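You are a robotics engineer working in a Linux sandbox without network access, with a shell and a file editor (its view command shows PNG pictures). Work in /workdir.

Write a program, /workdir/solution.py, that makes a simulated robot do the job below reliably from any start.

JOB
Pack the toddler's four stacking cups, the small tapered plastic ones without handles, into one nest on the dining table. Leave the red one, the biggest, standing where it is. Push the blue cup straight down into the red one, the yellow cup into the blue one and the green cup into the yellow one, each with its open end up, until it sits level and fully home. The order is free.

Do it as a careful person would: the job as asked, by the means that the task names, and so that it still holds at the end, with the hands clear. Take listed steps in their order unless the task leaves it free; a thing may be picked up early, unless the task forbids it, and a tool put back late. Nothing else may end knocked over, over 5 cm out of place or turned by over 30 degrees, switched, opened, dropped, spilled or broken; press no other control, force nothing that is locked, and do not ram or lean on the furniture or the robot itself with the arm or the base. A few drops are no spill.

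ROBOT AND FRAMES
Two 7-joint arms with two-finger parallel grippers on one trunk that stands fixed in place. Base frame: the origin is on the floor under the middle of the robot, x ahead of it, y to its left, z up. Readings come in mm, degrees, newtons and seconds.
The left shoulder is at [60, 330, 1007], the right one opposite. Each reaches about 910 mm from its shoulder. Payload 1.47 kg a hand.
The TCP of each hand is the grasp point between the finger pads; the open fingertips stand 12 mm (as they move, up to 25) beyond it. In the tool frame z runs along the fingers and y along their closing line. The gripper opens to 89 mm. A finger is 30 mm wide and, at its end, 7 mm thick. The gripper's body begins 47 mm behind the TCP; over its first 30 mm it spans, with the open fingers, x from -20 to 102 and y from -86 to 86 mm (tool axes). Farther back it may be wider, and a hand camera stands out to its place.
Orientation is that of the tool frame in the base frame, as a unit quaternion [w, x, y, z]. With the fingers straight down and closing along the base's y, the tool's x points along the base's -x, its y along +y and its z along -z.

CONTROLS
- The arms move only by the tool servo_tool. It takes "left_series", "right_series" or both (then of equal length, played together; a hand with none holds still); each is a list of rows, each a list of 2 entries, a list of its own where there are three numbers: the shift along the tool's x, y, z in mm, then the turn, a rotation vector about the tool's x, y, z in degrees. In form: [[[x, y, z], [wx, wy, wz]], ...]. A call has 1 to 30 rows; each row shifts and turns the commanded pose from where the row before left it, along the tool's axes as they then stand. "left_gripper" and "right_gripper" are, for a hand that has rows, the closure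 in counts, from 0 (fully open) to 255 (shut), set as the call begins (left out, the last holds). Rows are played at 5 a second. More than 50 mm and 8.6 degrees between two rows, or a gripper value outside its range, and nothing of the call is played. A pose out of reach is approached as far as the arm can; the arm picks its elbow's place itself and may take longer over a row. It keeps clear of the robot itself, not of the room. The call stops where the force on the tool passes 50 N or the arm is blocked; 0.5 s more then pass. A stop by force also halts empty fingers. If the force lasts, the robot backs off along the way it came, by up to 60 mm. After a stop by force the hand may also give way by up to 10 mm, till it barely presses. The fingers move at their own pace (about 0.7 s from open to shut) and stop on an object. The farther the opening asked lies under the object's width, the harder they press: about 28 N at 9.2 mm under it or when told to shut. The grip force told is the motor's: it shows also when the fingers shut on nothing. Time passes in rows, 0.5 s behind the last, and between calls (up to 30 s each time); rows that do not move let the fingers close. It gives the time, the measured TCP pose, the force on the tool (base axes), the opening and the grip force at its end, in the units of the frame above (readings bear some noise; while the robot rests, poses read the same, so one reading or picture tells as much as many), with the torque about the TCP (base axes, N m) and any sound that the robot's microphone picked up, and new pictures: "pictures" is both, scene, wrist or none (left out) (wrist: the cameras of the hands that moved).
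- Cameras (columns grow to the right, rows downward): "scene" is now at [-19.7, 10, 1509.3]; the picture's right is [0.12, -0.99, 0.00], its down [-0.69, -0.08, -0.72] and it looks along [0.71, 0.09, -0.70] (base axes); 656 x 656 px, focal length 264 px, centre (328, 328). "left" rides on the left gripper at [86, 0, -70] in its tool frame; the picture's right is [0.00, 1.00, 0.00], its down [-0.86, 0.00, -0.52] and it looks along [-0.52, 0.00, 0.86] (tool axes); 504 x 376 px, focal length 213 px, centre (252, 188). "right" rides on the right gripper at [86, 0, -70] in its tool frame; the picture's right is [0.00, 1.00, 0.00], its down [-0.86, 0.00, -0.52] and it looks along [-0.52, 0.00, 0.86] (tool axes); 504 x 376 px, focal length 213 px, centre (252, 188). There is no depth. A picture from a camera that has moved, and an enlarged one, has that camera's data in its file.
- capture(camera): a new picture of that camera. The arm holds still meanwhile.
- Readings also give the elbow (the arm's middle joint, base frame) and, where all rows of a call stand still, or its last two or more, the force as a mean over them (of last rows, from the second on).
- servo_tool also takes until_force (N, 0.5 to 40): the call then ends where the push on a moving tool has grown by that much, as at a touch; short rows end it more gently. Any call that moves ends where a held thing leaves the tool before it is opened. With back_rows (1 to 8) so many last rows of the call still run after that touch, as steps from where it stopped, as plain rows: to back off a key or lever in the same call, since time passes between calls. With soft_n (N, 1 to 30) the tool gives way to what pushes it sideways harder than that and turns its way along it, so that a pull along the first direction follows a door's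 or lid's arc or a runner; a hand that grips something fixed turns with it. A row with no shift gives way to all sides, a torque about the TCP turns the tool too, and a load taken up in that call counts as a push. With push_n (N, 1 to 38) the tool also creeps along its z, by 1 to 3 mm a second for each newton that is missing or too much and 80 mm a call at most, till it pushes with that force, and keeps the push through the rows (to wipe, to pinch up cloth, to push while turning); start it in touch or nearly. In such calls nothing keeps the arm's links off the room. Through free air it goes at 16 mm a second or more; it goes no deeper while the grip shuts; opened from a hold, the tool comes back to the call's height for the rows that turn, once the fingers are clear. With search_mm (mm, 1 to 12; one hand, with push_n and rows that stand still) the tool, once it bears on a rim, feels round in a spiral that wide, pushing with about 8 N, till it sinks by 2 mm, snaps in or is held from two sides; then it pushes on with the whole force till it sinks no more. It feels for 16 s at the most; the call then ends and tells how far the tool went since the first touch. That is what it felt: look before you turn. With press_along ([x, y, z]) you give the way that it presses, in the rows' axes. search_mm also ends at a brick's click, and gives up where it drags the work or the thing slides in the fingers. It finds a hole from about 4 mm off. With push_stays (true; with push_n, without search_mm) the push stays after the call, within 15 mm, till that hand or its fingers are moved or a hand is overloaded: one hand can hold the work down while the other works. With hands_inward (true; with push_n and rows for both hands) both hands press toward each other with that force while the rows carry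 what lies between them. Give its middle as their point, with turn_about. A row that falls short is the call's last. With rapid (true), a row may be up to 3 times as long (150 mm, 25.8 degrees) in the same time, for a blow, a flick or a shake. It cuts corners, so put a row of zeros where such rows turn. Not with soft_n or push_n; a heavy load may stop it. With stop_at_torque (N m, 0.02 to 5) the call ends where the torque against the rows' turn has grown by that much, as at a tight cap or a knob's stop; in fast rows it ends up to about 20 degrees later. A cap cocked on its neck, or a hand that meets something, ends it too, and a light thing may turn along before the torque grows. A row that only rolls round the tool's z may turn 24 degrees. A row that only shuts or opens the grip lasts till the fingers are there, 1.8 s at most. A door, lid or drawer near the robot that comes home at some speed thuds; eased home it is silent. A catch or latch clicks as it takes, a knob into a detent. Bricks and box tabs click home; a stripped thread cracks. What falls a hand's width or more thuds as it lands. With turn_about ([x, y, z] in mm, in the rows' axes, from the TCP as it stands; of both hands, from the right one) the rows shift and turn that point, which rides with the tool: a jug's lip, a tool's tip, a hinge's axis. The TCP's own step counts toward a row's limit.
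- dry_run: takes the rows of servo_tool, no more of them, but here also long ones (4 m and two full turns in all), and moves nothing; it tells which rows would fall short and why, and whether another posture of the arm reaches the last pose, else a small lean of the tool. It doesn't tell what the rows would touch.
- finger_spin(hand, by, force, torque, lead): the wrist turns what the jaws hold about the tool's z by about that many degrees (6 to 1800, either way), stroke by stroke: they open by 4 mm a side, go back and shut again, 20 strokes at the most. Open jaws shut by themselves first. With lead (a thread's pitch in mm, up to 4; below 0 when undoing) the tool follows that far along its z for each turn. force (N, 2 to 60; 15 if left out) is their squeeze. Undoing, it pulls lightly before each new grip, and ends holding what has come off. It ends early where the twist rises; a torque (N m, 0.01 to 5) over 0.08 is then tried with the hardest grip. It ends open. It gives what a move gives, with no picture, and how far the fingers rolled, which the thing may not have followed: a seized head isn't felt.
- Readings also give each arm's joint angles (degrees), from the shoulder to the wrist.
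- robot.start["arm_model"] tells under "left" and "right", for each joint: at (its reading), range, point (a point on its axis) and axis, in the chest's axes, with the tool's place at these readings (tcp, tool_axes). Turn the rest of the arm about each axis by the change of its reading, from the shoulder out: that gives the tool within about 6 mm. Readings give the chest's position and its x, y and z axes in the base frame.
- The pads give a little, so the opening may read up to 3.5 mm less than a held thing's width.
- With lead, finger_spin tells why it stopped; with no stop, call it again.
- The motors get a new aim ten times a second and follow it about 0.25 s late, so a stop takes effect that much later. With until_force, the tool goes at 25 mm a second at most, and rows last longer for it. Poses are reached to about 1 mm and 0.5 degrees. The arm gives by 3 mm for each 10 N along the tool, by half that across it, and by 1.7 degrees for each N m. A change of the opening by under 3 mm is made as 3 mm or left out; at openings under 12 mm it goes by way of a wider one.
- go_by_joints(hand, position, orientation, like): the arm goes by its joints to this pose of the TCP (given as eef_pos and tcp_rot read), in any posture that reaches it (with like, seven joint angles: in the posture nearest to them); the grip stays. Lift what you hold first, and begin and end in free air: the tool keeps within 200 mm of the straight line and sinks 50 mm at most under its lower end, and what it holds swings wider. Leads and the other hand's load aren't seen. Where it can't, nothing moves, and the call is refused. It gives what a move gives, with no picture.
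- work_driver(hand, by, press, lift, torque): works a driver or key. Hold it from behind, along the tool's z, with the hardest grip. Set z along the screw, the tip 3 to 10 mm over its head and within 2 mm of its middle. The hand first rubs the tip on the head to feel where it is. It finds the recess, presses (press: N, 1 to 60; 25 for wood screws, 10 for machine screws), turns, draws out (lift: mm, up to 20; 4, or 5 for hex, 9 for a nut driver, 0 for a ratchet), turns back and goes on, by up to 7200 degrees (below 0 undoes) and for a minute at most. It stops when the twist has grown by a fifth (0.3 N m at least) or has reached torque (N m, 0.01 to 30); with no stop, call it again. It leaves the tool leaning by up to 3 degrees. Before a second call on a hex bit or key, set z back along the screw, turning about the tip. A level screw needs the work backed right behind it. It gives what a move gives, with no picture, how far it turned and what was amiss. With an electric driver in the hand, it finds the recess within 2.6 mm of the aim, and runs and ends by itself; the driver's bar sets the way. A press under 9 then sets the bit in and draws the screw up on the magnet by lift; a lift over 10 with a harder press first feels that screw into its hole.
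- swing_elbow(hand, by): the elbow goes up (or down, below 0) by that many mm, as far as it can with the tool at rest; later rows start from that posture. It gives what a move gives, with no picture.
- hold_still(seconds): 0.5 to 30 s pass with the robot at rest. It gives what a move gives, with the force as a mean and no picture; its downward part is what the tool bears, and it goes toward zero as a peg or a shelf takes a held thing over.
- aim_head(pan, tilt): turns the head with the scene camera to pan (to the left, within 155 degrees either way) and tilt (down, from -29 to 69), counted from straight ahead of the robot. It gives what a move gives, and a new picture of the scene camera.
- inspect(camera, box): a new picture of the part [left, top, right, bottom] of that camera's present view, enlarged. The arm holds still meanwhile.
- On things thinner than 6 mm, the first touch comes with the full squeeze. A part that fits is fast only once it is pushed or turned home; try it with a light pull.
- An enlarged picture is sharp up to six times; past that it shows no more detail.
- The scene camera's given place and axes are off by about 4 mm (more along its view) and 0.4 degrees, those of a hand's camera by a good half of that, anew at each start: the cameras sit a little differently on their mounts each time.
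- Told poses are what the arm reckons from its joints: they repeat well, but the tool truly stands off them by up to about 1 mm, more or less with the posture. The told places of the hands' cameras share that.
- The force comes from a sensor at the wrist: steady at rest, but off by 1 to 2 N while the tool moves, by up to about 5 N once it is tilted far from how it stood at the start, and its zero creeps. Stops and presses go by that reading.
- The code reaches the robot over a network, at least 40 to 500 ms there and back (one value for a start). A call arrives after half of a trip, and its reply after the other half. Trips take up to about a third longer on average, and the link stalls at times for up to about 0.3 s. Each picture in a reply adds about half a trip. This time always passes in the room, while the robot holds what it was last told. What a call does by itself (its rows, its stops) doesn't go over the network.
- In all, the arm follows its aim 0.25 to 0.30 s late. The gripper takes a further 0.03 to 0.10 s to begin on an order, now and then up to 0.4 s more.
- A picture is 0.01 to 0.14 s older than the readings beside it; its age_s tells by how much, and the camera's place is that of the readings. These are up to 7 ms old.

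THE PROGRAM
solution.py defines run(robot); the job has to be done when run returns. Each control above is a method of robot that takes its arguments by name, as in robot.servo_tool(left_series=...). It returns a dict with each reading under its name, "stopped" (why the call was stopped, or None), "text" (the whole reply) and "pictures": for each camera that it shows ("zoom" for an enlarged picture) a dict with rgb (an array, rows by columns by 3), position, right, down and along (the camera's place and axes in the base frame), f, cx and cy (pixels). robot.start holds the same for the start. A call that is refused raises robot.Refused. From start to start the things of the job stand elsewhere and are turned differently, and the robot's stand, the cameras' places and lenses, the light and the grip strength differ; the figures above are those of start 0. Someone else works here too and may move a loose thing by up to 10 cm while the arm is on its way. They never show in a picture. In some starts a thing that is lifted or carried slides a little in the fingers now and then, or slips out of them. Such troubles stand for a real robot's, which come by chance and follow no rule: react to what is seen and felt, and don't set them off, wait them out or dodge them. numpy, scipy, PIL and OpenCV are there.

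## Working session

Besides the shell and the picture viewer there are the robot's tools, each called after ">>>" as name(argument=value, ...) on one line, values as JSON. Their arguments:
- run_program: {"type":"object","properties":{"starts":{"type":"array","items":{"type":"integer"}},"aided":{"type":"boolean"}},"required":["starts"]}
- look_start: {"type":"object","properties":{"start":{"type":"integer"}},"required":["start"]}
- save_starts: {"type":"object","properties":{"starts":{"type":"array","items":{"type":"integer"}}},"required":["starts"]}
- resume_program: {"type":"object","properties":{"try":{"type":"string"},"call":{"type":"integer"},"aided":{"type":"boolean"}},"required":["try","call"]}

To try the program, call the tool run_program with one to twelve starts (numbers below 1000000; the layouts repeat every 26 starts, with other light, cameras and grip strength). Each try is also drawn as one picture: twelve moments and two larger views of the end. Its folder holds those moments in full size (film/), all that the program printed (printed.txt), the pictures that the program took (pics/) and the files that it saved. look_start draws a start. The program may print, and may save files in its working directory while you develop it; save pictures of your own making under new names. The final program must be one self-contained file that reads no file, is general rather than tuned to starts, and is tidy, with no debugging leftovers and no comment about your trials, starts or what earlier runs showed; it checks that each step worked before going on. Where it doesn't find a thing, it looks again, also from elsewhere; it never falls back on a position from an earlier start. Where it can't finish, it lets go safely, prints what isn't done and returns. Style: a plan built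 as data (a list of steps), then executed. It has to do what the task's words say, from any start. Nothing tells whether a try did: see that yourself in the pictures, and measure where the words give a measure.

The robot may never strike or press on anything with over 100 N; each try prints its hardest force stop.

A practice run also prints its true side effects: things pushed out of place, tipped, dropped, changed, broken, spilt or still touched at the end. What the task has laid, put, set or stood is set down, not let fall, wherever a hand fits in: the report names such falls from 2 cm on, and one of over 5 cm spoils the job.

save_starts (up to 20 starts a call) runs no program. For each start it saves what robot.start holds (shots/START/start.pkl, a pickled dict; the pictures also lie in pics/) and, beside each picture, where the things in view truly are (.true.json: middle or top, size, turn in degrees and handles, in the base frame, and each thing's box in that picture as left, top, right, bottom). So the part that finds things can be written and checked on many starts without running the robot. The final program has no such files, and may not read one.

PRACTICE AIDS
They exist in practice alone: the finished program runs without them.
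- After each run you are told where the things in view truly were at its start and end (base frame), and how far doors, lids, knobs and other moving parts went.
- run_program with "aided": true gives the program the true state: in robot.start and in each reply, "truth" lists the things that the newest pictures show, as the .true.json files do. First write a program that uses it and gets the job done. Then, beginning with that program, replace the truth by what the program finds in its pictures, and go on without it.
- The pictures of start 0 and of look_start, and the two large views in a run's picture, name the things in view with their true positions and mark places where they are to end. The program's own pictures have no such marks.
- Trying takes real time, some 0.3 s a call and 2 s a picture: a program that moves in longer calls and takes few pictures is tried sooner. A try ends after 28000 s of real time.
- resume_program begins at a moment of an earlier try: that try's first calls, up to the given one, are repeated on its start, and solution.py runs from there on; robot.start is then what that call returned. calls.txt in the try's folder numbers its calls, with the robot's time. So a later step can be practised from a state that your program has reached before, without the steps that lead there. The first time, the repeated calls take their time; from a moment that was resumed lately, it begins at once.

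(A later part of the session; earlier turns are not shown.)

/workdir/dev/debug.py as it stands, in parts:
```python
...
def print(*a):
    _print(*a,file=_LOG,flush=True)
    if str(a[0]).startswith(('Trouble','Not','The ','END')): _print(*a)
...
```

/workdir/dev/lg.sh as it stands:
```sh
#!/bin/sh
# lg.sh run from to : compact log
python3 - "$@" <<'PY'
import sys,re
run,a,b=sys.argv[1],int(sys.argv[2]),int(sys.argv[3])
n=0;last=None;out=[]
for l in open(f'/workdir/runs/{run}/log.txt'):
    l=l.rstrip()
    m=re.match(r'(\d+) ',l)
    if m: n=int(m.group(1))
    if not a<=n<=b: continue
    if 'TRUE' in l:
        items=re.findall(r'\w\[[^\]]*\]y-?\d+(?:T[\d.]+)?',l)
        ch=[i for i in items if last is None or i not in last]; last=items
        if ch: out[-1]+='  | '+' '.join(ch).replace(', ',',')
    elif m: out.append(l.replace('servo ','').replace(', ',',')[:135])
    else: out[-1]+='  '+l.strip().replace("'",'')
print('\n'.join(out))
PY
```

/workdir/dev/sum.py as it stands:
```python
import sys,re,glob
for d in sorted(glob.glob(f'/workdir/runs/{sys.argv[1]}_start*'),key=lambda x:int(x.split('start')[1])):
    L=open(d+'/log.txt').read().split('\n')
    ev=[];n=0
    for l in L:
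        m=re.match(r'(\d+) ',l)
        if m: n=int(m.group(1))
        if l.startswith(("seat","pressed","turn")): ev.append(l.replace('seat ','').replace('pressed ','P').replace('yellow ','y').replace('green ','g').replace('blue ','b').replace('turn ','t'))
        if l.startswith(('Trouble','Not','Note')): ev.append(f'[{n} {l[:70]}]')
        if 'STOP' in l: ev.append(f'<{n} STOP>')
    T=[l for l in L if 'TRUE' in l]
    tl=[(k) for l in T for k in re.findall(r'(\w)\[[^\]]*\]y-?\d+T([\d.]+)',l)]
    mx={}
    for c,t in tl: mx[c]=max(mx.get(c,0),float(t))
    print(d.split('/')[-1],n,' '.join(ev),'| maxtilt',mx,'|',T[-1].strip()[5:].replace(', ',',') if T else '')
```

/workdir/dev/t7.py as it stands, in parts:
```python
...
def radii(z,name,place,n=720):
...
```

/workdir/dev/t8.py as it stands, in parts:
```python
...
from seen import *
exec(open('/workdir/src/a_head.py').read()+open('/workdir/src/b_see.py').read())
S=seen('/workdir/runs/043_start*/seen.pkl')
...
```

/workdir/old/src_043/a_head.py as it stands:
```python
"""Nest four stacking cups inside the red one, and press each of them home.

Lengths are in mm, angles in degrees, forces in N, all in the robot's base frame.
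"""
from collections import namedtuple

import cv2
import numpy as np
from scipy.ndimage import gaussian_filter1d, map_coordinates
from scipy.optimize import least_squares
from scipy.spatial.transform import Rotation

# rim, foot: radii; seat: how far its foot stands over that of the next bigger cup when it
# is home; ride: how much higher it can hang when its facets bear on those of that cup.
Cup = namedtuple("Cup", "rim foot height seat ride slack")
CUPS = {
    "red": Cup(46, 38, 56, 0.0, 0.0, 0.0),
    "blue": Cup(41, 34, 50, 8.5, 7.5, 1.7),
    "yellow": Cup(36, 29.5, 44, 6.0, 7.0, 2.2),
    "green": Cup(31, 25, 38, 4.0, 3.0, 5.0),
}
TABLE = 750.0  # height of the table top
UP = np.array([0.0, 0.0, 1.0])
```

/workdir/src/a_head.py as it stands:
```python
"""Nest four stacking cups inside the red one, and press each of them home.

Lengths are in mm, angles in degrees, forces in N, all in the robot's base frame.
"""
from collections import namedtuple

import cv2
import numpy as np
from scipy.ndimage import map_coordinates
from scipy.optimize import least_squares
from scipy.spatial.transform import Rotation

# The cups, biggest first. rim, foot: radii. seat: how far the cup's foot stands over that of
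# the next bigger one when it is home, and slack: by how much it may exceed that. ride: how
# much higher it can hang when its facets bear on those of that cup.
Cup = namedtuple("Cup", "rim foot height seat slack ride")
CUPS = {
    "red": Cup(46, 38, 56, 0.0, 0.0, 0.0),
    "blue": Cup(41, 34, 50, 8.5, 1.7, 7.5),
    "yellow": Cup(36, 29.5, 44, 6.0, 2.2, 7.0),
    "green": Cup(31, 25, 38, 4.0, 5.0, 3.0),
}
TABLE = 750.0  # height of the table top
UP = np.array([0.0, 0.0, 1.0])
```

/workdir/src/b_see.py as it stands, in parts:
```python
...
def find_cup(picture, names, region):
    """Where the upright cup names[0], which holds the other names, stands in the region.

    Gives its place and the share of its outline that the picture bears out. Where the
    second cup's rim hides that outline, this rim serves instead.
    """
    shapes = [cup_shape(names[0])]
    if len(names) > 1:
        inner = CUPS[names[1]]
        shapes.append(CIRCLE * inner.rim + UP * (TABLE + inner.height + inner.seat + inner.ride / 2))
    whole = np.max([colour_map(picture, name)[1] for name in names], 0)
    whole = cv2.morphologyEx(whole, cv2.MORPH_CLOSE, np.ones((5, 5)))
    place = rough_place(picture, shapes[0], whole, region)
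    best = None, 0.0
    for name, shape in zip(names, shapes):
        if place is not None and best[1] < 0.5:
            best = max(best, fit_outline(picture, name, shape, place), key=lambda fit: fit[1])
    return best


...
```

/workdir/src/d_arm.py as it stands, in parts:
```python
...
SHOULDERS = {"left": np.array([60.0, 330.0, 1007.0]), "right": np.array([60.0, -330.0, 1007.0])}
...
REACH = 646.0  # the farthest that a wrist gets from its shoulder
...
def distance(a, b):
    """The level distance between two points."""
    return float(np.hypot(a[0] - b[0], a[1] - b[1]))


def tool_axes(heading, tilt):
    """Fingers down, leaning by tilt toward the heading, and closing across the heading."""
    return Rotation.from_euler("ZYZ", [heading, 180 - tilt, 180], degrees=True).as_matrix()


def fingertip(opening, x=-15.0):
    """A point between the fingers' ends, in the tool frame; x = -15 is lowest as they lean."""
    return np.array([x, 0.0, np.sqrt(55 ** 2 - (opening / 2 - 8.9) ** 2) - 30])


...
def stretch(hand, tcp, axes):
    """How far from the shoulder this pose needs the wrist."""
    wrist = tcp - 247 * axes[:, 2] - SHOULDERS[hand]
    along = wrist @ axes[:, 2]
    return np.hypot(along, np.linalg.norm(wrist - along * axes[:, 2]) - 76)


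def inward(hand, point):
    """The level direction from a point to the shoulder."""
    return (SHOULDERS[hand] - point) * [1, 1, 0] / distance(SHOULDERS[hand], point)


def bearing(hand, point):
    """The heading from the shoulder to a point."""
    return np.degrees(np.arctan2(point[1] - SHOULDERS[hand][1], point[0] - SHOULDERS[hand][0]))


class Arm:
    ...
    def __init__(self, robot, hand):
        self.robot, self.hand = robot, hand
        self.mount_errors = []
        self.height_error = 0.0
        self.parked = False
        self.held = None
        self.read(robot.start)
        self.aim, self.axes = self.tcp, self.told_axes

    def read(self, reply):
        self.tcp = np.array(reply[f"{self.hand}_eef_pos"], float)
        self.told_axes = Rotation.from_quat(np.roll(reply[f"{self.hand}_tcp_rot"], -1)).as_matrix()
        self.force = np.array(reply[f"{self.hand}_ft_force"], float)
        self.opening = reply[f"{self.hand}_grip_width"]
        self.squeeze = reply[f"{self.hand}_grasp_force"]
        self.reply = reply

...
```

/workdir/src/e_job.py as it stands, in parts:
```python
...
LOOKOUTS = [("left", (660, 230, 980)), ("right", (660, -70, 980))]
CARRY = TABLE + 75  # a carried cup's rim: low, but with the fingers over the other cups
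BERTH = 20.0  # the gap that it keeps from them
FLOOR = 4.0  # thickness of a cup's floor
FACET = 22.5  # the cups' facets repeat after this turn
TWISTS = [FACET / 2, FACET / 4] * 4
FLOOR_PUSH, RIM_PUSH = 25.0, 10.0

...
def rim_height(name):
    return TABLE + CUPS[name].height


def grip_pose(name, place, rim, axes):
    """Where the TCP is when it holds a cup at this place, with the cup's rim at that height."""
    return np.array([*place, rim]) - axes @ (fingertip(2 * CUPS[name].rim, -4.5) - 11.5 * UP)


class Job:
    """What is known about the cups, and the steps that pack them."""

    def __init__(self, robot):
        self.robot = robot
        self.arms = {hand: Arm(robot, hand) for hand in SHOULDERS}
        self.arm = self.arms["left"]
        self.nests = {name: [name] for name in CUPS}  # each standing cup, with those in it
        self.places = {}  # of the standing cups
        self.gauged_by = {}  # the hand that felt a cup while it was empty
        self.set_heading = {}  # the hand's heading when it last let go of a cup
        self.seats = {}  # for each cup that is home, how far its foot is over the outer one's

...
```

```bash
cd /workdir; python3 dev/sum.py 048; grep -h "^held\|^route" runs/048_*/log.txt; sh dev/lg.sh 048_start31 60 123 | grep "|"| cut -c1-210; sh dev/lg.sh 048_start29 22 42 | cut -c1-210
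```

```text
048_start29 135 <28 STOP> [28 Trouble: the left arm didn't arrive: stopped in row 4 (left hand): the] [50 Trouble: the yellow cup is out of reach.] [71 Trouble: the yellow cup is out of reach.] [92 Trouble: the yellow cup is out of reach.] [113 Trouble: the yellow cup is out of reach.] [134 Trouble: the yellow cup is out of reach.] [135 Not done: the blue cup isn't pressed home, the yellow cup isn't presse] | maxtilt {} | b[606,0,775]y25 r[613,217,778]y-14 y[934,185,772]y-76 g[755,167,769]y157
048_start31 123 y3.9 t11.25 y0.7 Py0.6 g-0.2 Pg-0.5 b2.3 t11.25 b0.1 Pb0.2 | maxtilt {'y': 1.0, 'r': 1.0, 'b': 1.0, 'g': 1.0} | b[806,112,783]y-121 r[806,112,778]y139 y[806,112,786]y-111 g[806,112,787]y104
048_start32 195 <17 STOP> [17 Trouble: the left arm didn't arrive: stopped in row 2 (left hand): the] y0.5 Py0.6 [75 Trouble: the green cup wasn't felt where it should be.] g6.3 t11.25 g0.4 Pg0.3 <119 STOP> [119 Trouble: the left arm didn't arrive: stopped in row 2 (left hand): the] y0.7 Py-1.0 g2.5 Pg2.5 b7.5 t11.25 b0.3 Pb0.3 | maxtilt {'y': 1.0, 'g': 1.0} | b[809,4,783]y45 r[809,4,778]y-80 y[809,4,786]y100 g[809,4,787]y-90
048_start33 20 [8 Trouble: the blue cup is out of reach.] [12 Trouble: the blue cup is out of reach.] [14 Trouble: the blue cup is out of reach.] [16 Trouble: the blue cup is out of reach.] [18 Trouble: the blue cup is out of reach.] [20 Trouble: the blue cup is out of reach.] [20 Not done: the blue cup isn't pressed home, the yellow cup isn't presse] | maxtilt {} | b[922,63,775]y-119 r[839,-54,778]y-93 y[665,114,772]y-30 g[530,46,769]y-80
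route [892.60498071  66.82916495] [605.   0.] True
held blue 58 [ 0.9 -0.9] 0.75
route [800.  75.] [673.  74.] True
route [606.80231547  -1.86830128] [605.   0.] True
held blue 10 [ 1.  -1.1] 0.73
route [605.28653369  -0.95674371] [605.   0.] True
held blue 10 [ 0.7 -1. ] 0.73
route [605.26779145  -0.8082084 ] [605.   0.] True
held blue 10 [ 0.2 -0.7] 0.73
route [ 6.04612572e+02 -2.48744555e-01] [605.   0.] True
held blue 10 [ 0.6 -0.9] 0.73
route [604.86384914  -1.39351196] [605.   0.] True
held blue 10 [ 0.4 -1.3] 0.71
route [589.98937839 356.12034389] [625.  73.] False
held yellow 10 [ 0.2 -0.1] 0.73
route [651.63103175 202.53641681] [626.  69.] True
held green 10 [ 0.4 -0. ] 0.58
route [640.33466646 -25.57723833] [711.  36.] True
held blue 20 [ 0.6 -0.8] 0.77
route [739.17606458 141.52296665] [660.  10.] True
held yellow 10 [ 1.8 -0.5] 0.58
route [ 743.43550582 -120.90351103] [ 645. -136.] True
held green 10 [ 0.1 -0.2] 0.69
route [592.27609123 -31.4128304 ] [701.   7.] True
held blue 30 [2.  0.8] 0.9
60 put_into.lower l t139.8 [643.1,-27.0,828.8] F[-0.1,0.1,-0.1] w58.0 g26.5  | b[641,-26,775]y-142 r[805,95,778]y140 y[641,-26,778]y-132 g[640,-26,800]y84
61 put_into.lower l t141.7 [643.0,-27.2,823.9] F[0.1,0.1,0.5] w58.0 g27.4 TOUCH  | b[640,-27,775]y-142 y[640,-27,778]y-132 g[640,-26,795]y84
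62 put_into.let_go l t143.7 [643.0,-27.3,823.9] F[0.1,0.2,0.3] w68.4 g0.1  | g[640,-27,780]y83
67 push_home.feel.lower l t155.1 [640.0,-25.8,788.8] F[-0.1,0.0,0.4] w0.0 g21.9 TOUCH  | b[641,-27,775]y-142 y[641,-27,778]y-132 g[641,-27,779]y83  seat green -0.2
69 push_home.press l t162.1 [640.3,-25.3,788.4] F[-0.2,0.4,2.4] w0.0 g21.8 TOUCH  | y[641,-27,777]y-132
70 push_home.press l t163.3 [639.6,-25.8,792.6] F[0.1,0.0,0.3] w0.0 g22.3  | b[640,-26,775]y-142 y[640,-26,777]y-132 g[640,-26,779]y83
79 gauge.rise l t179.9 [813.0,92.6,858.4] F[-0.3,0.1,-1.6] w82.4 g1.7  | r[804,95,812]y140T1
80 put_into.pick.approach.rise l t181.3 [813.4,92.7,880.0] F[-0.2,-0.4,0.3] w82.4 g1.0  | r[805,95,834]y140
81 put_into.pick.approach l t183.8 [639.4,-25.7,880.2] F[-0.3,0.0,0.2] w88.9 g0.0  | r[803,109,778]y136  see [blue, yellow, green] [640.3 -25.5] 1.0
85 put_into.pick.set_fingers l t191.6 [641.9,-27.5,805.5] F[-0.2,0.0,2.5] w76.0 g27.2  | b[640,-27,775]y-143 y[640,-27,778]y-133 g[640,-27,779]y82
86 put_into.pick.carry l t193.0 [642.5,-26.8,829.6] F[-0.2,-0.3,-0.6] w76.0 g27.5  | b[640,-26,799]y-143 y[640,-26,802]y-133 g[640,-26,803]y82  route [640.33466646 -25.57723833] [711.  36.] True
87 put_into.convey.carry l t195.4 [713.6,34.8,830.0] F[-0.3,0.0,-0.5] w76.0 g27.1  | b[712,35,799]y-129 y[712,35,802]y-119 g[712,35,804]y96  held blue 20 [ 0.6 -0.8] 0.77  see [red] [802.6 107.8] 0.81
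89 put_into.carry l t199.5 [713.5,34.9,880.6] F[-0.1,0.1,-0.6] w76.0 g27.5  | b[711,35,850]y-129 y[711,35,853]y-119 g[711,35,854]y96
90 put_into.carry l t201.6 [804.9,106.2,881.4] F[0.0,0.2,-0.4] w76.0 g28.1  | b[803,106,851]y-129 y[803,106,854]y-119 g[803,106,855]y96
91 put_into.lower l t204.6 [805.8,106.3,831.8] F[-0.1,0.0,-0.6] w76.0 g26.9  | b[804,106,801]y-129 r[804,108,778]y136 y[804,106,804]y-119 g[804,106,806]y96
92 put_into.lower l t206.6 [806.2,106.5,827.1] F[-0.2,-0.1,0.4] w76.0 g27.4 TOUCH  | b[804,106,796]y-129 r[804,107,778]y136 y[804,106,799]y-119 g[804,106,801]y96
93 put_into.let_go l t208.7 [805.8,106.1,826.9] F[-0.2,0.0,0.2] w88.9 g0.0  | b[803,107,786]y-129T1 r[804,107,778]y135 y[803,107,789]y-120T1 g[803,107,791]y95T1
98 push_home.feel.lower l t219.5 [811.7,105.8,831.6] F[-0.6,0.3,1.1] w73.1 g1.1 TOUCH  | r[803,107,778]y135 y[803,107,790]y-119T1  seat blue 2.3
99 push_home.rise l t221.5 [811.0,106.3,859.9] F[-0.1,0.1,-0.3] w72.7 g0.1  | r[803,107,778]y136 y[803,107,789]y-119T1 g[803,107,791]y96T1  turn 11.25
103 push_home.twist.set_fingers l t231.1 [811.2,104.5,827.0] F[-0.1,-0.1,2.6] w76.0 g17.9  | r[804,107,778]y136
104 push_home.twist l t233.1 [810.9,104.5,830.1] F[0.0,-0.2,-0.9] w76.0 g18.1  | b[803,107,789]y-129T1 r[803,107,781]y135 y[803,107,793]y-119T1 g[803,107,794]y96T1
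105 hold_ push_home.twist  | b[803,107,790]y-129T1 r[803,107,778]y135 g[803,107,795]y96T1
106 push_home.twist l t243.4 [810.3,104.5,836.6] F[-0.2,0.0,-1.0] w76.0 g17.8  | b[802,107,796]y-129T1 y[802,107,799]y-119T1 g[802,107,801]y96T1
107 push_home.twist l t244.8 [810.8,106.1,837.3] F[-0.2,-0.5,-0.7] w76.0 g17.5  | b[802,107,796]y-118T1 y[802,107,800]y-108T1 g[802,107,801]y107T1
108 push_home.twist.set_fingers l t247.6 [810.2,106.3,835.9] F[0.0,0.0,0.0] w88.9 g0.0  | b[803,107,783]y-122 r[803,107,778]y138 y[803,107,786]y-112 g[803,107,788]y103
113 push_home.feel.lower l t257.3 [809.8,105.2,829.7] F[0.3,0.0,0.9] w72.0 g0.3 TOUCH  | b[804,107,783]y-122 r[804,107,778]y138 y[804,107,786]y-112 g[804,107,788]y103  seat blue 0.1
115 push_home.press l t262.5 [809.5,105.6,828.5] F[-0.7,0.5,3.3] w76.0 g2.9 TOUCH  | b[806,114,783]y-121 r[806,114,778]y139 y[806,114,786]y-111 g[806,114,787]y104
116 push_home.press l t263.9 [808.5,105.3,832.9] F[0.0,-0.1,-0.1] w72.0 g0.0  | b[806,112,783]y-121 r[806,112,778]y139 y[806,112,786]y-111 g[806,112,787]y104
22 put_into.pick.approach l t44.6 [933.0,193.9,879.8] F[0.0,-0.1,0.2] w88.8 g0.0  | b[608,-1,775]y24 r[613,217,778]y-14 y[924,193,772]y-75 g[755,167,769]y157  see [yellow] [923.1 192. ] 1.0
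23 put_into.pick.approach l t46.1 [922.4,192.7,848.8] F[-0.1,-0.1,-0.1] w88.8 g0.0  see [yellow] [922.6 192.2] 1.0
24 put_into.pick l t47.4 [918.9,193.4,830.8] F[0.4,0.0,0.6] w88.8 g0.1
25 put_into.pick.lower l t49.4 [918.9,193.0,801.1] F[0.1,0.0,0.0] w88.8 g0.0
26 put_into.pick.set_fingers l t51.3 [918.9,193.0,801.2] F[0.2,-0.2,0.3] w66.8 g24.0  | y[924,193,772]y-76
27 put_into.pick.carry l t52.4 [919.1,193.6,832.0] F[0.1,0.0,-0.4] w66.8 g23.9  | y[924,193,802]y-76  route [800.  75.] [673.  74.] True
28 put_into.convey.carry l t54.0 [870.8,147.1,832.8] F[-0.2,0.2,0.4] w56.7 g0.1 STOP stopped in row 4 (left hand): the held thing left   | y[934,185,772]y-76  Trouble: the left arm didnt arrive: stopped in row 
29 recover.let_go l t55.6 [870.9,147.4,832.7] F[0.0,0.3,0.2] w78.8 g0.0
30 recover.rise l t56.8 [870.7,147.5,880.3] F[0.3,0.1,0.3] w78.8 g0.0
31 survey.park l t59.2 [600.4,298.4,979.6] F[0.4,0.1,0.1] w78.8 g0.0
32 go_by survey.park l t62.1 [329.8,449.8,1080.9] F[-0.1,-0.3,0.6] w78.8 g0.2 J[-30.0,-51.8,-1.0,144.5,9.8,70.2,-32.5]
33 aim_h survey.views
34 inspe survey.views  see [red] [619.3 218. ] 1.0  see [blue] [612.8  -0.7] 1.0  see [yellow] [943.5 185.3] 1.0  see [green] [762.2 167.5] 1.0
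35 bring_near.pick.approach l t67.8 [612.9,-0.6,879.5] F[-0.2,0.0,0.0] w88.8 g0.0  see [blue] [606.9  -1.7] 1.0
36 bring_near.pick.approach l t69.1 [606.5,-2.0,854.8] F[0.0,0.0,0.2] w88.8 g0.1  see [blue] [606.8  -1.9] 1.0
37 bring_near.pick l t70.3 [610.3,-3.8,833.9] F[-0.1,0.0,-0.1] w88.8 g0.1
38 bring_near.pick.lower l t72.2 [609.9,-4.5,803.7] F[-0.2,0.2,0.1] w88.8 g0.2
39 bring_near.pick.set_fingers l t73.8 [609.9,-4.4,804.1] F[0.0,-0.1,1.2] w80.4 g28.2  | b[607,-2,775]y24
40 bring_near.pick.carry l t75.0 [609.7,-4.3,829.1] F[-0.1,0.2,-0.3] w80.4 g28.2  | b[607,-2,800]y24  route [606.80231547  -1.86830128] [605.   0.] True
41 bring_near.convey.carry l t76.3 [608.8,-2.6,829.2] F[0.0,-0.2,-0.7] w80.4 g27.9  | b[606,0,800]y24  held blue 10 [ 1.  -1.1] 0.73
42 bring_near.set_down.lower l t77.8 [608.5,-2.6,812.2] F[0.3,0.0,0.1] w80.4 g27.7  | b[606,0,783]y24
```

```bash
cd /workdir && sh dev/lg.sh 048_start31 73 81 | cut -c1-230; sh dev/lg.sh 048_start31 94 118 | cut -c1-230; echo; sh dev/lg.sh 048_start32 66 78 | cut -c1-230; sh dev/lg.sh 048_start32 116 195 | grep "feel\|press \|Trou\|see"| cut -c1-250
```

```text
73 gauge.fingers_over.approach.rise l t168.0 [639.2,-26.2,879.4] F[-0.1,0.0,0.2] w0.0 g21.8  | b[640,-26,775]y-142 r[805,95,778]y140 y[640,-26,777]y-132 g[640,-26,779]y83
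74 gauge.fingers_over.approach l t170.4 [807.3,90.7,879.9] F[-0.1,0.0,0.1] w88.9 g0.0  see [red] [804.9  95.5] 1.0
75 gauge.fingers_over.approach l t172.4 [804.8,95.6,860.7] F[-0.4,-0.1,0.3] w88.9 g0.1  see [red] [804.9  95.5] 1.0
76 gauge.fingers_over l t174.5 [813.8,92.6,860.4] F[-0.2,0.2,0.3] w81.7 g0.1
77 gauge.feel.lower l t176.6 [813.6,93.1,830.7] F[-0.4,0.3,0.5] w81.7 g0.0
78 gauge.feel.lower l t178.7 [813.9,92.9,824.1] F[-0.1,-0.2,0.5] w82.4 g1.4 TOUCH
79 gauge.rise l t179.9 [813.0,92.6,858.4] F[-0.3,0.1,-1.6] w82.4 g1.7  | r[804,95,812]y140T1
80 put_into.pick.approach.rise l t181.3 [813.4,92.7,880.0] F[-0.2,-0.4,0.3] w82.4 g1.0  | r[805,95,834]y140
81 put_into.pick.approach l t183.8 [639.4,-25.7,880.2] F[-0.3,0.0,0.2] w88.9 g0.0  | r[803,109,778]y136  see [blue, yellow, green] [640.3 -25.5] 1.0
94 put_into.rise l t210.7 [805.4,106.8,858.7] F[0.0,0.0,0.3] w88.9 g0.1  | b[803,107,786]y-129T1 r[804,107,778]y135 y[803,107,789]y-120T1 g[803,107,791]y95T1
95 push_home.fingers_over.approach l t213.2 [802.4,107.9,861.4] F[0.0,-0.1,0.0] w88.9 g0.1  see [red, blue, yellow, green] [803.4 107.9] 0.6
96 push_home.fingers_over l t215.4 [811.2,105.5,860.6] F[0.1,0.1,0.2] w72.7 g0.0
97 push_home.feel.lower l t217.2 [811.6,105.2,838.8] F[0.0,0.0,0.2] w72.7 g0.1
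98 push_home.feel.lower l t219.5 [811.7,105.8,831.6] F[-0.6,0.3,1.1] w73.1 g1.1 TOUCH  | r[803,107,778]y135 y[803,107,790]y-119T1  seat blue 2.3
99 push_home.rise l t221.5 [811.0,106.3,859.9] F[-0.1,0.1,-0.3] w72.7 g0.1  | r[803,107,778]y136 y[803,107,789]y-119T1 g[803,107,791]y96T1  turn 11.25
100 push_home.twist.approach l t223.9 [803.3,107.3,861.6] F[-0.3,-0.4,-0.4] w88.9 g0.1  see [red, blue, yellow, green] [802.9 108. ] 0.58
101 push_home.twist l t225.8 [811.0,104.8,845.6] F[0.0,0.0,0.3] w88.9 g0.0
102 push_home.twist.lower l t228.8 [811.1,104.6,825.9] F[-0.2,-0.2,0.1] w88.9 g0.2
103 push_home.twist.set_fingers l t231.1 [811.2,104.5,827.0] F[-0.1,-0.1,2.6] w76.0 g17.9  | r[804,107,778]y136
104 push_home.twist l t233.1 [810.9,104.5,830.1] F[0.0,-0.2,-0.9] w76.0 g18.1  | b[803,107,789]y-129T1 r[803,107,781]y135 y[803,107,793]y-119T1 g[803,107,794]y96T1
105 hold_ push_home.twist  | b[803,107,790]y-129T1 r[803,107,778]y135 g[803,107,795]y96T1
106 push_home.twist l t243.4 [810.3,104.5,836.6] F[-0.2,0.0,-1.0] w76.0 g17.8  | b[802,107,796]y-129T1 y[802,107,799]y-119T1 g[802,107,801]y96T1
107 push_home.twist l t244.8 [810.8,106.1,837.3] F[-0.2,-0.5,-0.7] w76.0 g17.5  | b[802,107,796]y-118T1 y[802,107,800]y-108T1 g[802,107,801]y107T1
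108 push_home.twist.set_fingers l t247.6 [810.2,106.3,835.9] F[0.0,0.0,0.0] w88.9 g0.0  | b[803,107,783]y-122 r[803,107,778]y138 y[803,107,786]y-112 g[803,107,788]y103
109 push_home.twist.rise l t248.9 [810.9,107.0,861.2] F[0.0,0.1,0.3] w88.9 g0.1
110 push_home.fingers_over.approach l t250.8 [802.0,107.2,860.7] F[0.3,0.1,0.2] w88.9 g0.1  see [red, blue, yellow, green] [802.9 107.6] 0.9
111 push_home.fingers_over l t253.0 [810.0,105.4,861.0] F[0.1,0.0,-0.1] w72.0 g0.0
112 push_home.feel.lower l t254.8 [809.3,105.2,840.1] F[-0.2,0.1,0.3] w72.0 g0.2
113 push_home.feel.lower l t257.3 [809.8,105.2,829.7] F[0.3,0.0,0.9] w72.0 g0.3 TOUCH  | b[804,107,783]y-122 r[804,107,778]y138 y[804,107,786]y-112 g[804,107,788]y103  seat blue 0.1
114 push_home.press l t259.0 [810.0,105.1,832.1] F[0.1,-0.1,0.1] w72.0 g0.0
115 push_home.press l t262.5 [809.5,105.6,828.5] F[-0.7,0.5,3.3] w76.0 g2.9 TOUCH  | b[806,114,783]y-121 r[806,114,778]y139 y[806,114,786]y-111 g[806,114,787]y104
116 push_home.press l t263.9 [808.5,105.3,832.9] F[0.0,-0.1,-0.1] w72.0 g0.0  | b[806,112,783]y-121 r[806,112,778]y139 y[806,112,786]y-111 g[806,112,787]y104
117 push_home.feel.lower l t266.0 [809.2,105.1,829.8] F[-0.5,0.1,1.0] w72.0 g0.0 TOUCH  pressed blue 0.2
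118 push_home.rise l t268.0 [809.9,105.6,860.4] F[0.4,0.2,0.7] w72.0 g0.1

66 put_into.lower r t119.7 [591.2,-58.7,823.2] F[0.7,-0.1,0.4] w57.6 g22.8 TOUCH  | b[588,-60,775]y19 r[812,10,778]y-79 y[588,-60,778]y74 g[589,-61,792]y-129
67 put_into.let_go r t121.3 [591.2,-58.7,823.2] F[0.4,-0.4,-0.2] w69.2 g0.0  | g[588,-60,785]y-131
68 put_into.rise r t122.2 [590.7,-59.6,854.8] F[0.6,-0.4,0.0] w69.2 g0.1
69 approach.use.park.rise r t123.2 [590.9,-59.0,879.6] F[0.6,-0.5,-0.2] w69.2 g0.0
70 fingers_over.approach.use.park r t125.0 [460.3,-254.5,980.2] F[0.2,-0.5,-0.1] w69.2 g0.1
71 go_by fingers_over.approach.use.park r t126.4 [329.2,-450.0,1080.0] F[0.6,-0.1,-0.6] w69.2 g0.1 J[-29.9,-51.9,-1.2,144.7,9.9,70.2,-3
72 push_home.fingers_over.approach l t131.0 [586.3,-60.8,877.4] F[-0.1,-0.6,-0.2] w88.7 g0.1  see [blue, yellow, green] [587.8 -59.1] 1.0
73 push_home.fingers_over.approach l t132.4 [584.9,-60.0,852.8] F[-0.1,-0.2,0.3] w88.7 g0.0  see [blue, yellow, green] [587.3 -59.5] 1.0
74 push_home.fingers_over l t134.8 [584.9,-59.6,852.3] F[-0.1,-0.1,0.3] w0.0 g20.7
75 push_home.feel.lower l t138.1 [584.8,-60.0,794.5] F[-0.5,0.1,1.2] w0.0 g19.4 TOUCH  Trouble: the green cup wasnt felt where it should be.
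76 recover.rise l t139.1 [584.3,-59.4,879.7] F[-0.3,-0.1,-1.1] w0.0 g20.7
77 survey.park l t141.1 [458.2,195.4,981.7] F[-0.7,-0.1,0.4] w0.0 g20.3
78 go_by survey.park l t142.9 [329.1,450.7,1079.9] F[-0.3,0.1,0.0] w0.0 g19.7 J[-30.0,-52.0,-1.3,144.8,10.0,70.0,-32.7]
119 put_into.pick.carry l t219.4 [588.7,-60.7,829.5] F[-0.3,-0.1,0.1] w66.8 g0.0 STOP stopped in row 2 (left hand): the held thing left  | b[587,-39,775]y21 y[587,-39,778]y76 g[587,-39,780]y-114  Trouble: the left arm didnt arrive: stopped in row 2 (
125 inspe survey.views  see [red] [812.2  17.6] 1.0  see [blue] [586.9 -32.1] 0.9  see [blue, yellow] [586.9 -32.1] 0.9  see [blue, yellow, green] [586.9 -32.1] 0.9
126 push_home.fingers_over.approach l t231.7 [586.7,-31.9,879.0] F[-0.2,-0.3,0.3] w88.7 g0.1  see [blue, yellow, green] [586.8 -37.7] 1.0
127 push_home.fingers_over.approach l t233.1 [586.5,-37.8,854.6] F[-0.2,-0.3,-0.1] w88.7 g0.2  see [blue, yellow, green] [587.  -37.8] 1.0
129 push_home.feel.lower l t236.2 [595.0,-44.4,830.9] F[-0.3,-0.2,0.4] w62.1 g0.1
130 push_home.feel.lower l t238.2 [596.2,-44.8,822.3] F[0.1,-0.7,0.9] w62.1 g0.4 TOUCH  seat yellow 0.7
131 push_home.press l t239.4 [596.3,-44.6,824.1] F[-0.2,-0.4,0.2] w62.1 g0.0
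132 push_home.press l t242.0 [595.0,-44.6,820.5] F[-0.3,-0.4,0.5] w62.1 g0.4 TOUCH  | b[592,-33,775]y21 y[592,-33,778]y76 g[592,-33,780]y-114
133 push_home.press l t243.0 [595.6,-43.8,826.7] F[-0.6,0.0,-0.4] w62.1 g0.0
134 push_home.feel.lower l t244.8 [596.3,-44.2,820.6] F[0.1,-0.1,1.0] w62.1 g0.1 TOUCH  | b[592,-32,775]y21 y[592,-32,778]y76 g[592,-32,780]y-114  pressed yellow -1.0
136 push_home.fingers_over.approach l t247.1 [586.3,-38.1,855.1] F[-0.2,-0.3,-0.1] w88.7 g0.1  see [blue, yellow, green] [592.3 -31.5] 1.0
137 push_home.fingers_over.approach l t248.5 [592.6,-31.3,855.5] F[-0.1,-0.6,0.0] w88.7 g0.0  see [blue, yellow, green] [592.3 -31.5] 1.0
139 push_home.feel.lower l t253.8 [592.2,-32.0,791.7] F[-0.1,-0.2,0.5] w0.0 g19.3
140 push_home.feel.lower l t255.2 [592.8,-31.5,788.7] F[-0.4,-0.3,0.1] w0.0 g19.3 TOUCH  seat green 2.5
141 push_home.press l t256.4 [592.9,-31.5,790.9] F[0.2,-0.2,-0.3] w0.0 g19.9
142 push_home.press l t260.7 [591.8,-31.8,788.7] F[-0.6,0.6,2.6] w0.0 g19.1 TOUCH  | b[592,-33,775]y21 y[592,-33,778]y76 g[592,-33,780]y-114
143 push_home.press l t261.5 [592.8,-30.9,791.5] F[0.1,-0.5,0.1] w0.0 g19.8
144 push_home.feel.lower l t263.0 [593.2,-31.2,788.7] F[0.2,-0.6,1.0] w0.0 g19.2 TOUCH  | b[593,-33,775]y21 y[593,-33,778]y76 g[593,-33,780]y-114  pressed green 2.5
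147 gauge.fingers_over.approach l t266.9 [811.8,17.8,879.9] F[-0.1,-0.3,0.4] w88.7 g0.2  see [red] [812.  11.] 1.0
148 gauge.fingers_over.approach l t268.3 [811.9,10.9,860.6] F[0.4,-0.2,0.3] w88.7 g0.0  see [red] [811.7  10.9] 1.0
150 gauge.feel.lower l t271.7 [816.6,8.5,831.2] F[0.2,-0.3,0.1] w82.8 g0.0
151 gauge.feel.lower l t273.3 [816.3,8.5,824.7] F[0.0,-0.3,0.9] w82.8 g0.2 TOUCH
154 put_into.pick.approach l t278.9 [592.2,-30.4,880.0] F[0.0,-0.4,0.0] w88.7 g0.0  see [blue, yellow, green] [592.4 -31.3] 1.0
155 put_into.pick.approach l t280.3 [592.7,-30.9,855.2] F[0.3,-0.1,0.1] w88.7 g0.1  see [blue, yellow, green] [592.3 -31.4] 1.0
160 put_into.convey.carry l t288.4 [703.7,6.9,829.5] F[0.1,-0.1,-0.5] w80.1 g24.8  | b[702,7,799]y33 y[702,7,802]y88 g[702,7,804]y-102  held blue 30 [2.  0.8] 0.9  see [red] [810.3  10.3] 0.9
167 push_home.fingers_over.approach l t301.2 [810.0,10.8,860.6] F[0.1,0.0,0.0] w88.7 g0.1  see [red, blue, yellow, green] [811.8  10.7] 0.52
169 push_home.feel.lower l t304.3 [815.1,9.3,840.3] F[-0.2,0.1,0.0] w72.1 g0.0
170 push_home.feel.lower l t305.7 [815.0,9.2,837.5] F[-0.4,-0.1,0.5] w72.1 g0.0 TOUCH  | b[812,10,790]y34 g[812,10,795]y-101  seat blue 7.5
172 push_home.twist.approach l t307.9 [812.1,11.1,861.6] F[0.4,0.2,-0.2] w88.7 g0.0  see [red, blue, yellow, green] [811.6  10.5] 0.54
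182 push_home.fingers_over.approach l t329.5 [811.6,10.8,860.2] F[0.0,0.0,0.3] w88.7 g0.0  see [red, blue, yellow, green] [812.2  11.2] 1.0
184 push_home.feel.lower l t333.4 [815.9,9.6,840.1] F[0.2,-0.2,0.2] w72.1 g0.0
185 push_home.feel.lower l t335.5 [816.0,9.5,830.3] F[-0.3,-0.2,0.6] w72.1 g0.1 TOUCH  | g[812,10,788]y-88  seat blue 0.3
186 push_home.press l t336.7 [815.8,9.7,832.0] F[0.3,0.1,-0.4] w72.1 g0.0
187 push_home.press l t340.0 [816.2,10.5,831.0] F[0.3,0.2,2.5] w66.8 g0.1 TOUCH  | b[811,7,783]y47 r[811,7,778]y-78 y[811,7,786]y102 g[811,7,787]y-88
188 push_home.press l t340.8 [814.4,8.5,830.7] F[0.0,-0.2,-0.3] w72.1 g0.1  | b[809,4,783]y45 r[809,4,778]y-80 y[809,4,786]y100 g[809,4,787]y-90
189 push_home.feel.lower l t342.1 [814.6,8.6,830.3] F[0.3,0.1,0.8] w72.1 g0.1 TOUCH  pressed blue 0.3
195 inspe survey.views  see [red] None 0.0  see [red, blue] [810.2  12.2] 0.54  see [red, blue, yellow] [810.2  12.2] 0.54  see [red, blue, yellow, green] [810.2  12.2] 0.54  The four cups are nested and pressed home.  END
```

```bash
cd /workdir && python3 - <<'E'
p='/workdir/src/a_head.py'; s=open(p).read()
i=s.index('# The cups'); j=s.index('TABLE =')
s=s[:i]+'''# The cups, biggest first. rim, foot: radii. seat: how far the cup's foot stands over that of
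# the next bigger one when it is home. slack: how much higher it may be felt to stand.
Cup = namedtuple("Cup", "rim foot height seat slack")
CUPS = {
    "red": Cup(46, 38, 56, 0.0, 0.0),
    "blue": Cup(41, 34, 50, 8.5, 1.7),
    "yellow": Cup(36, 29.5, 44, 6.0, 2.2),
    "green": Cup(31, 25, 38, 4.0, 3.5),
}
RIDE = 8.0  # how much higher a cup can hang while its facets bear on those of the outer one
'''+s[j:]
open(p,'w').write(s)
p='/workdir/src/b_see.py'; s=open(p).read()
s=s.replace("inner.ride / 2","RIDE / 2"); open(p,'w').write(s)

p='/workdir/src/d_arm.py'; s=open(p).read()
s=s.replace('''        self.height_error = 0.0
''','''        self.height_error, self.gauged_at = 0.0, None
''')
s=s.replace('''def bearing(hand, point):''','''def within_reach(hand, tcp, axes):
    """This TCP position, drawn level toward the shoulder as far as the reach needs."""
    while stretch(hand, tcp, axes) > REACH - 3 and distance(tcp, SHOULDERS[hand]) > 500:
        tcp = tcp + inward(hand, tcp)
    return tcp


def bearing(hand, point):''')
open(p,'w').write(s)

p='/workdir/src/e_job.py'; s=open(p).read()
def sub(a,b):
    global s
    assert a in s,a
    s=s.replace(a,b)
def rep(a,b,new):
    global s
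    i=s.index(a); j=s.index(b,i) if b else len(s)
    s=s[:i]+new+s[j:]
sub('''CARRY = TABLE + 75  # a carried cup's rim: low, but with the fingers over the other cups
BERTH = 20.0  # the gap that it keeps from them
''','''CARRY = 17.0  # a cup is carried so far over the table
BERTH = 20.0  # and so far from the other cups
FAR = 875.0  # the level distance from a shoulder up to which a cup is well within reach
''')
sub("FLOOR_PUSH, RIM_PUSH = 25.0, 10.0","FLOOR_PUSH, RIM_PUSH = 25.0, 15.0")
sub("        self.gauged_by = {}  # the hand that felt a cup while it was empty\n","")
rep('def grip_pose','class Job','''def grip_pose(name, place, lift, axes):
    """Where the TCP is when it holds a cup by the rim, so high over this place on the table."""
    rim = np.array([*place, rim_height(name) + lift])
    return rim - axes @ fingertip(2 * CUPS[name].rim, -4.5) - 11.5 * UP


''')
open(p,'w').write(s)
E
python3 - <<'E'
import numpy as np
exec(open('/workdir/src/a_head.py').read()+open('/workdir/src/d_arm.py').read())
for t in (10,20,30,45,58):
    A=tool_axes(0,t)
    old=-A@(fingertip(82,-4.5)-11.5*UP); new=-A@fingertip(82,-4.5)-11.5*UP
    print(t,old.round(1),new.round(1), 'lowest tip rel rim old',(old+A@fingertip(82))[2].round(1),'new',(new+A@fingertip(82))[2].round(1))
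E
```

```text
10 [3.9 0.  3.9] [1.9 0.  3.7] lowest tip rel rim old -13.1 new -13.3
20 [3.1 0.  4.5] [-0.8  0.   3.8] lowest tip rel rim old -14.4 new -15.1
30 [2.3 0.  5. ] [-3.4  0.   3.4] lowest tip rel rim old -15.2 new -16.8
45 [0.9 0.  5.4] [-7.2  0.   2. ] lowest tip rel rim old -15.6 new -18.9
58 [-0.3  0.   5.5] [-10.    0.    0.1] lowest tip rel rim old -15.0 new -20.4
```

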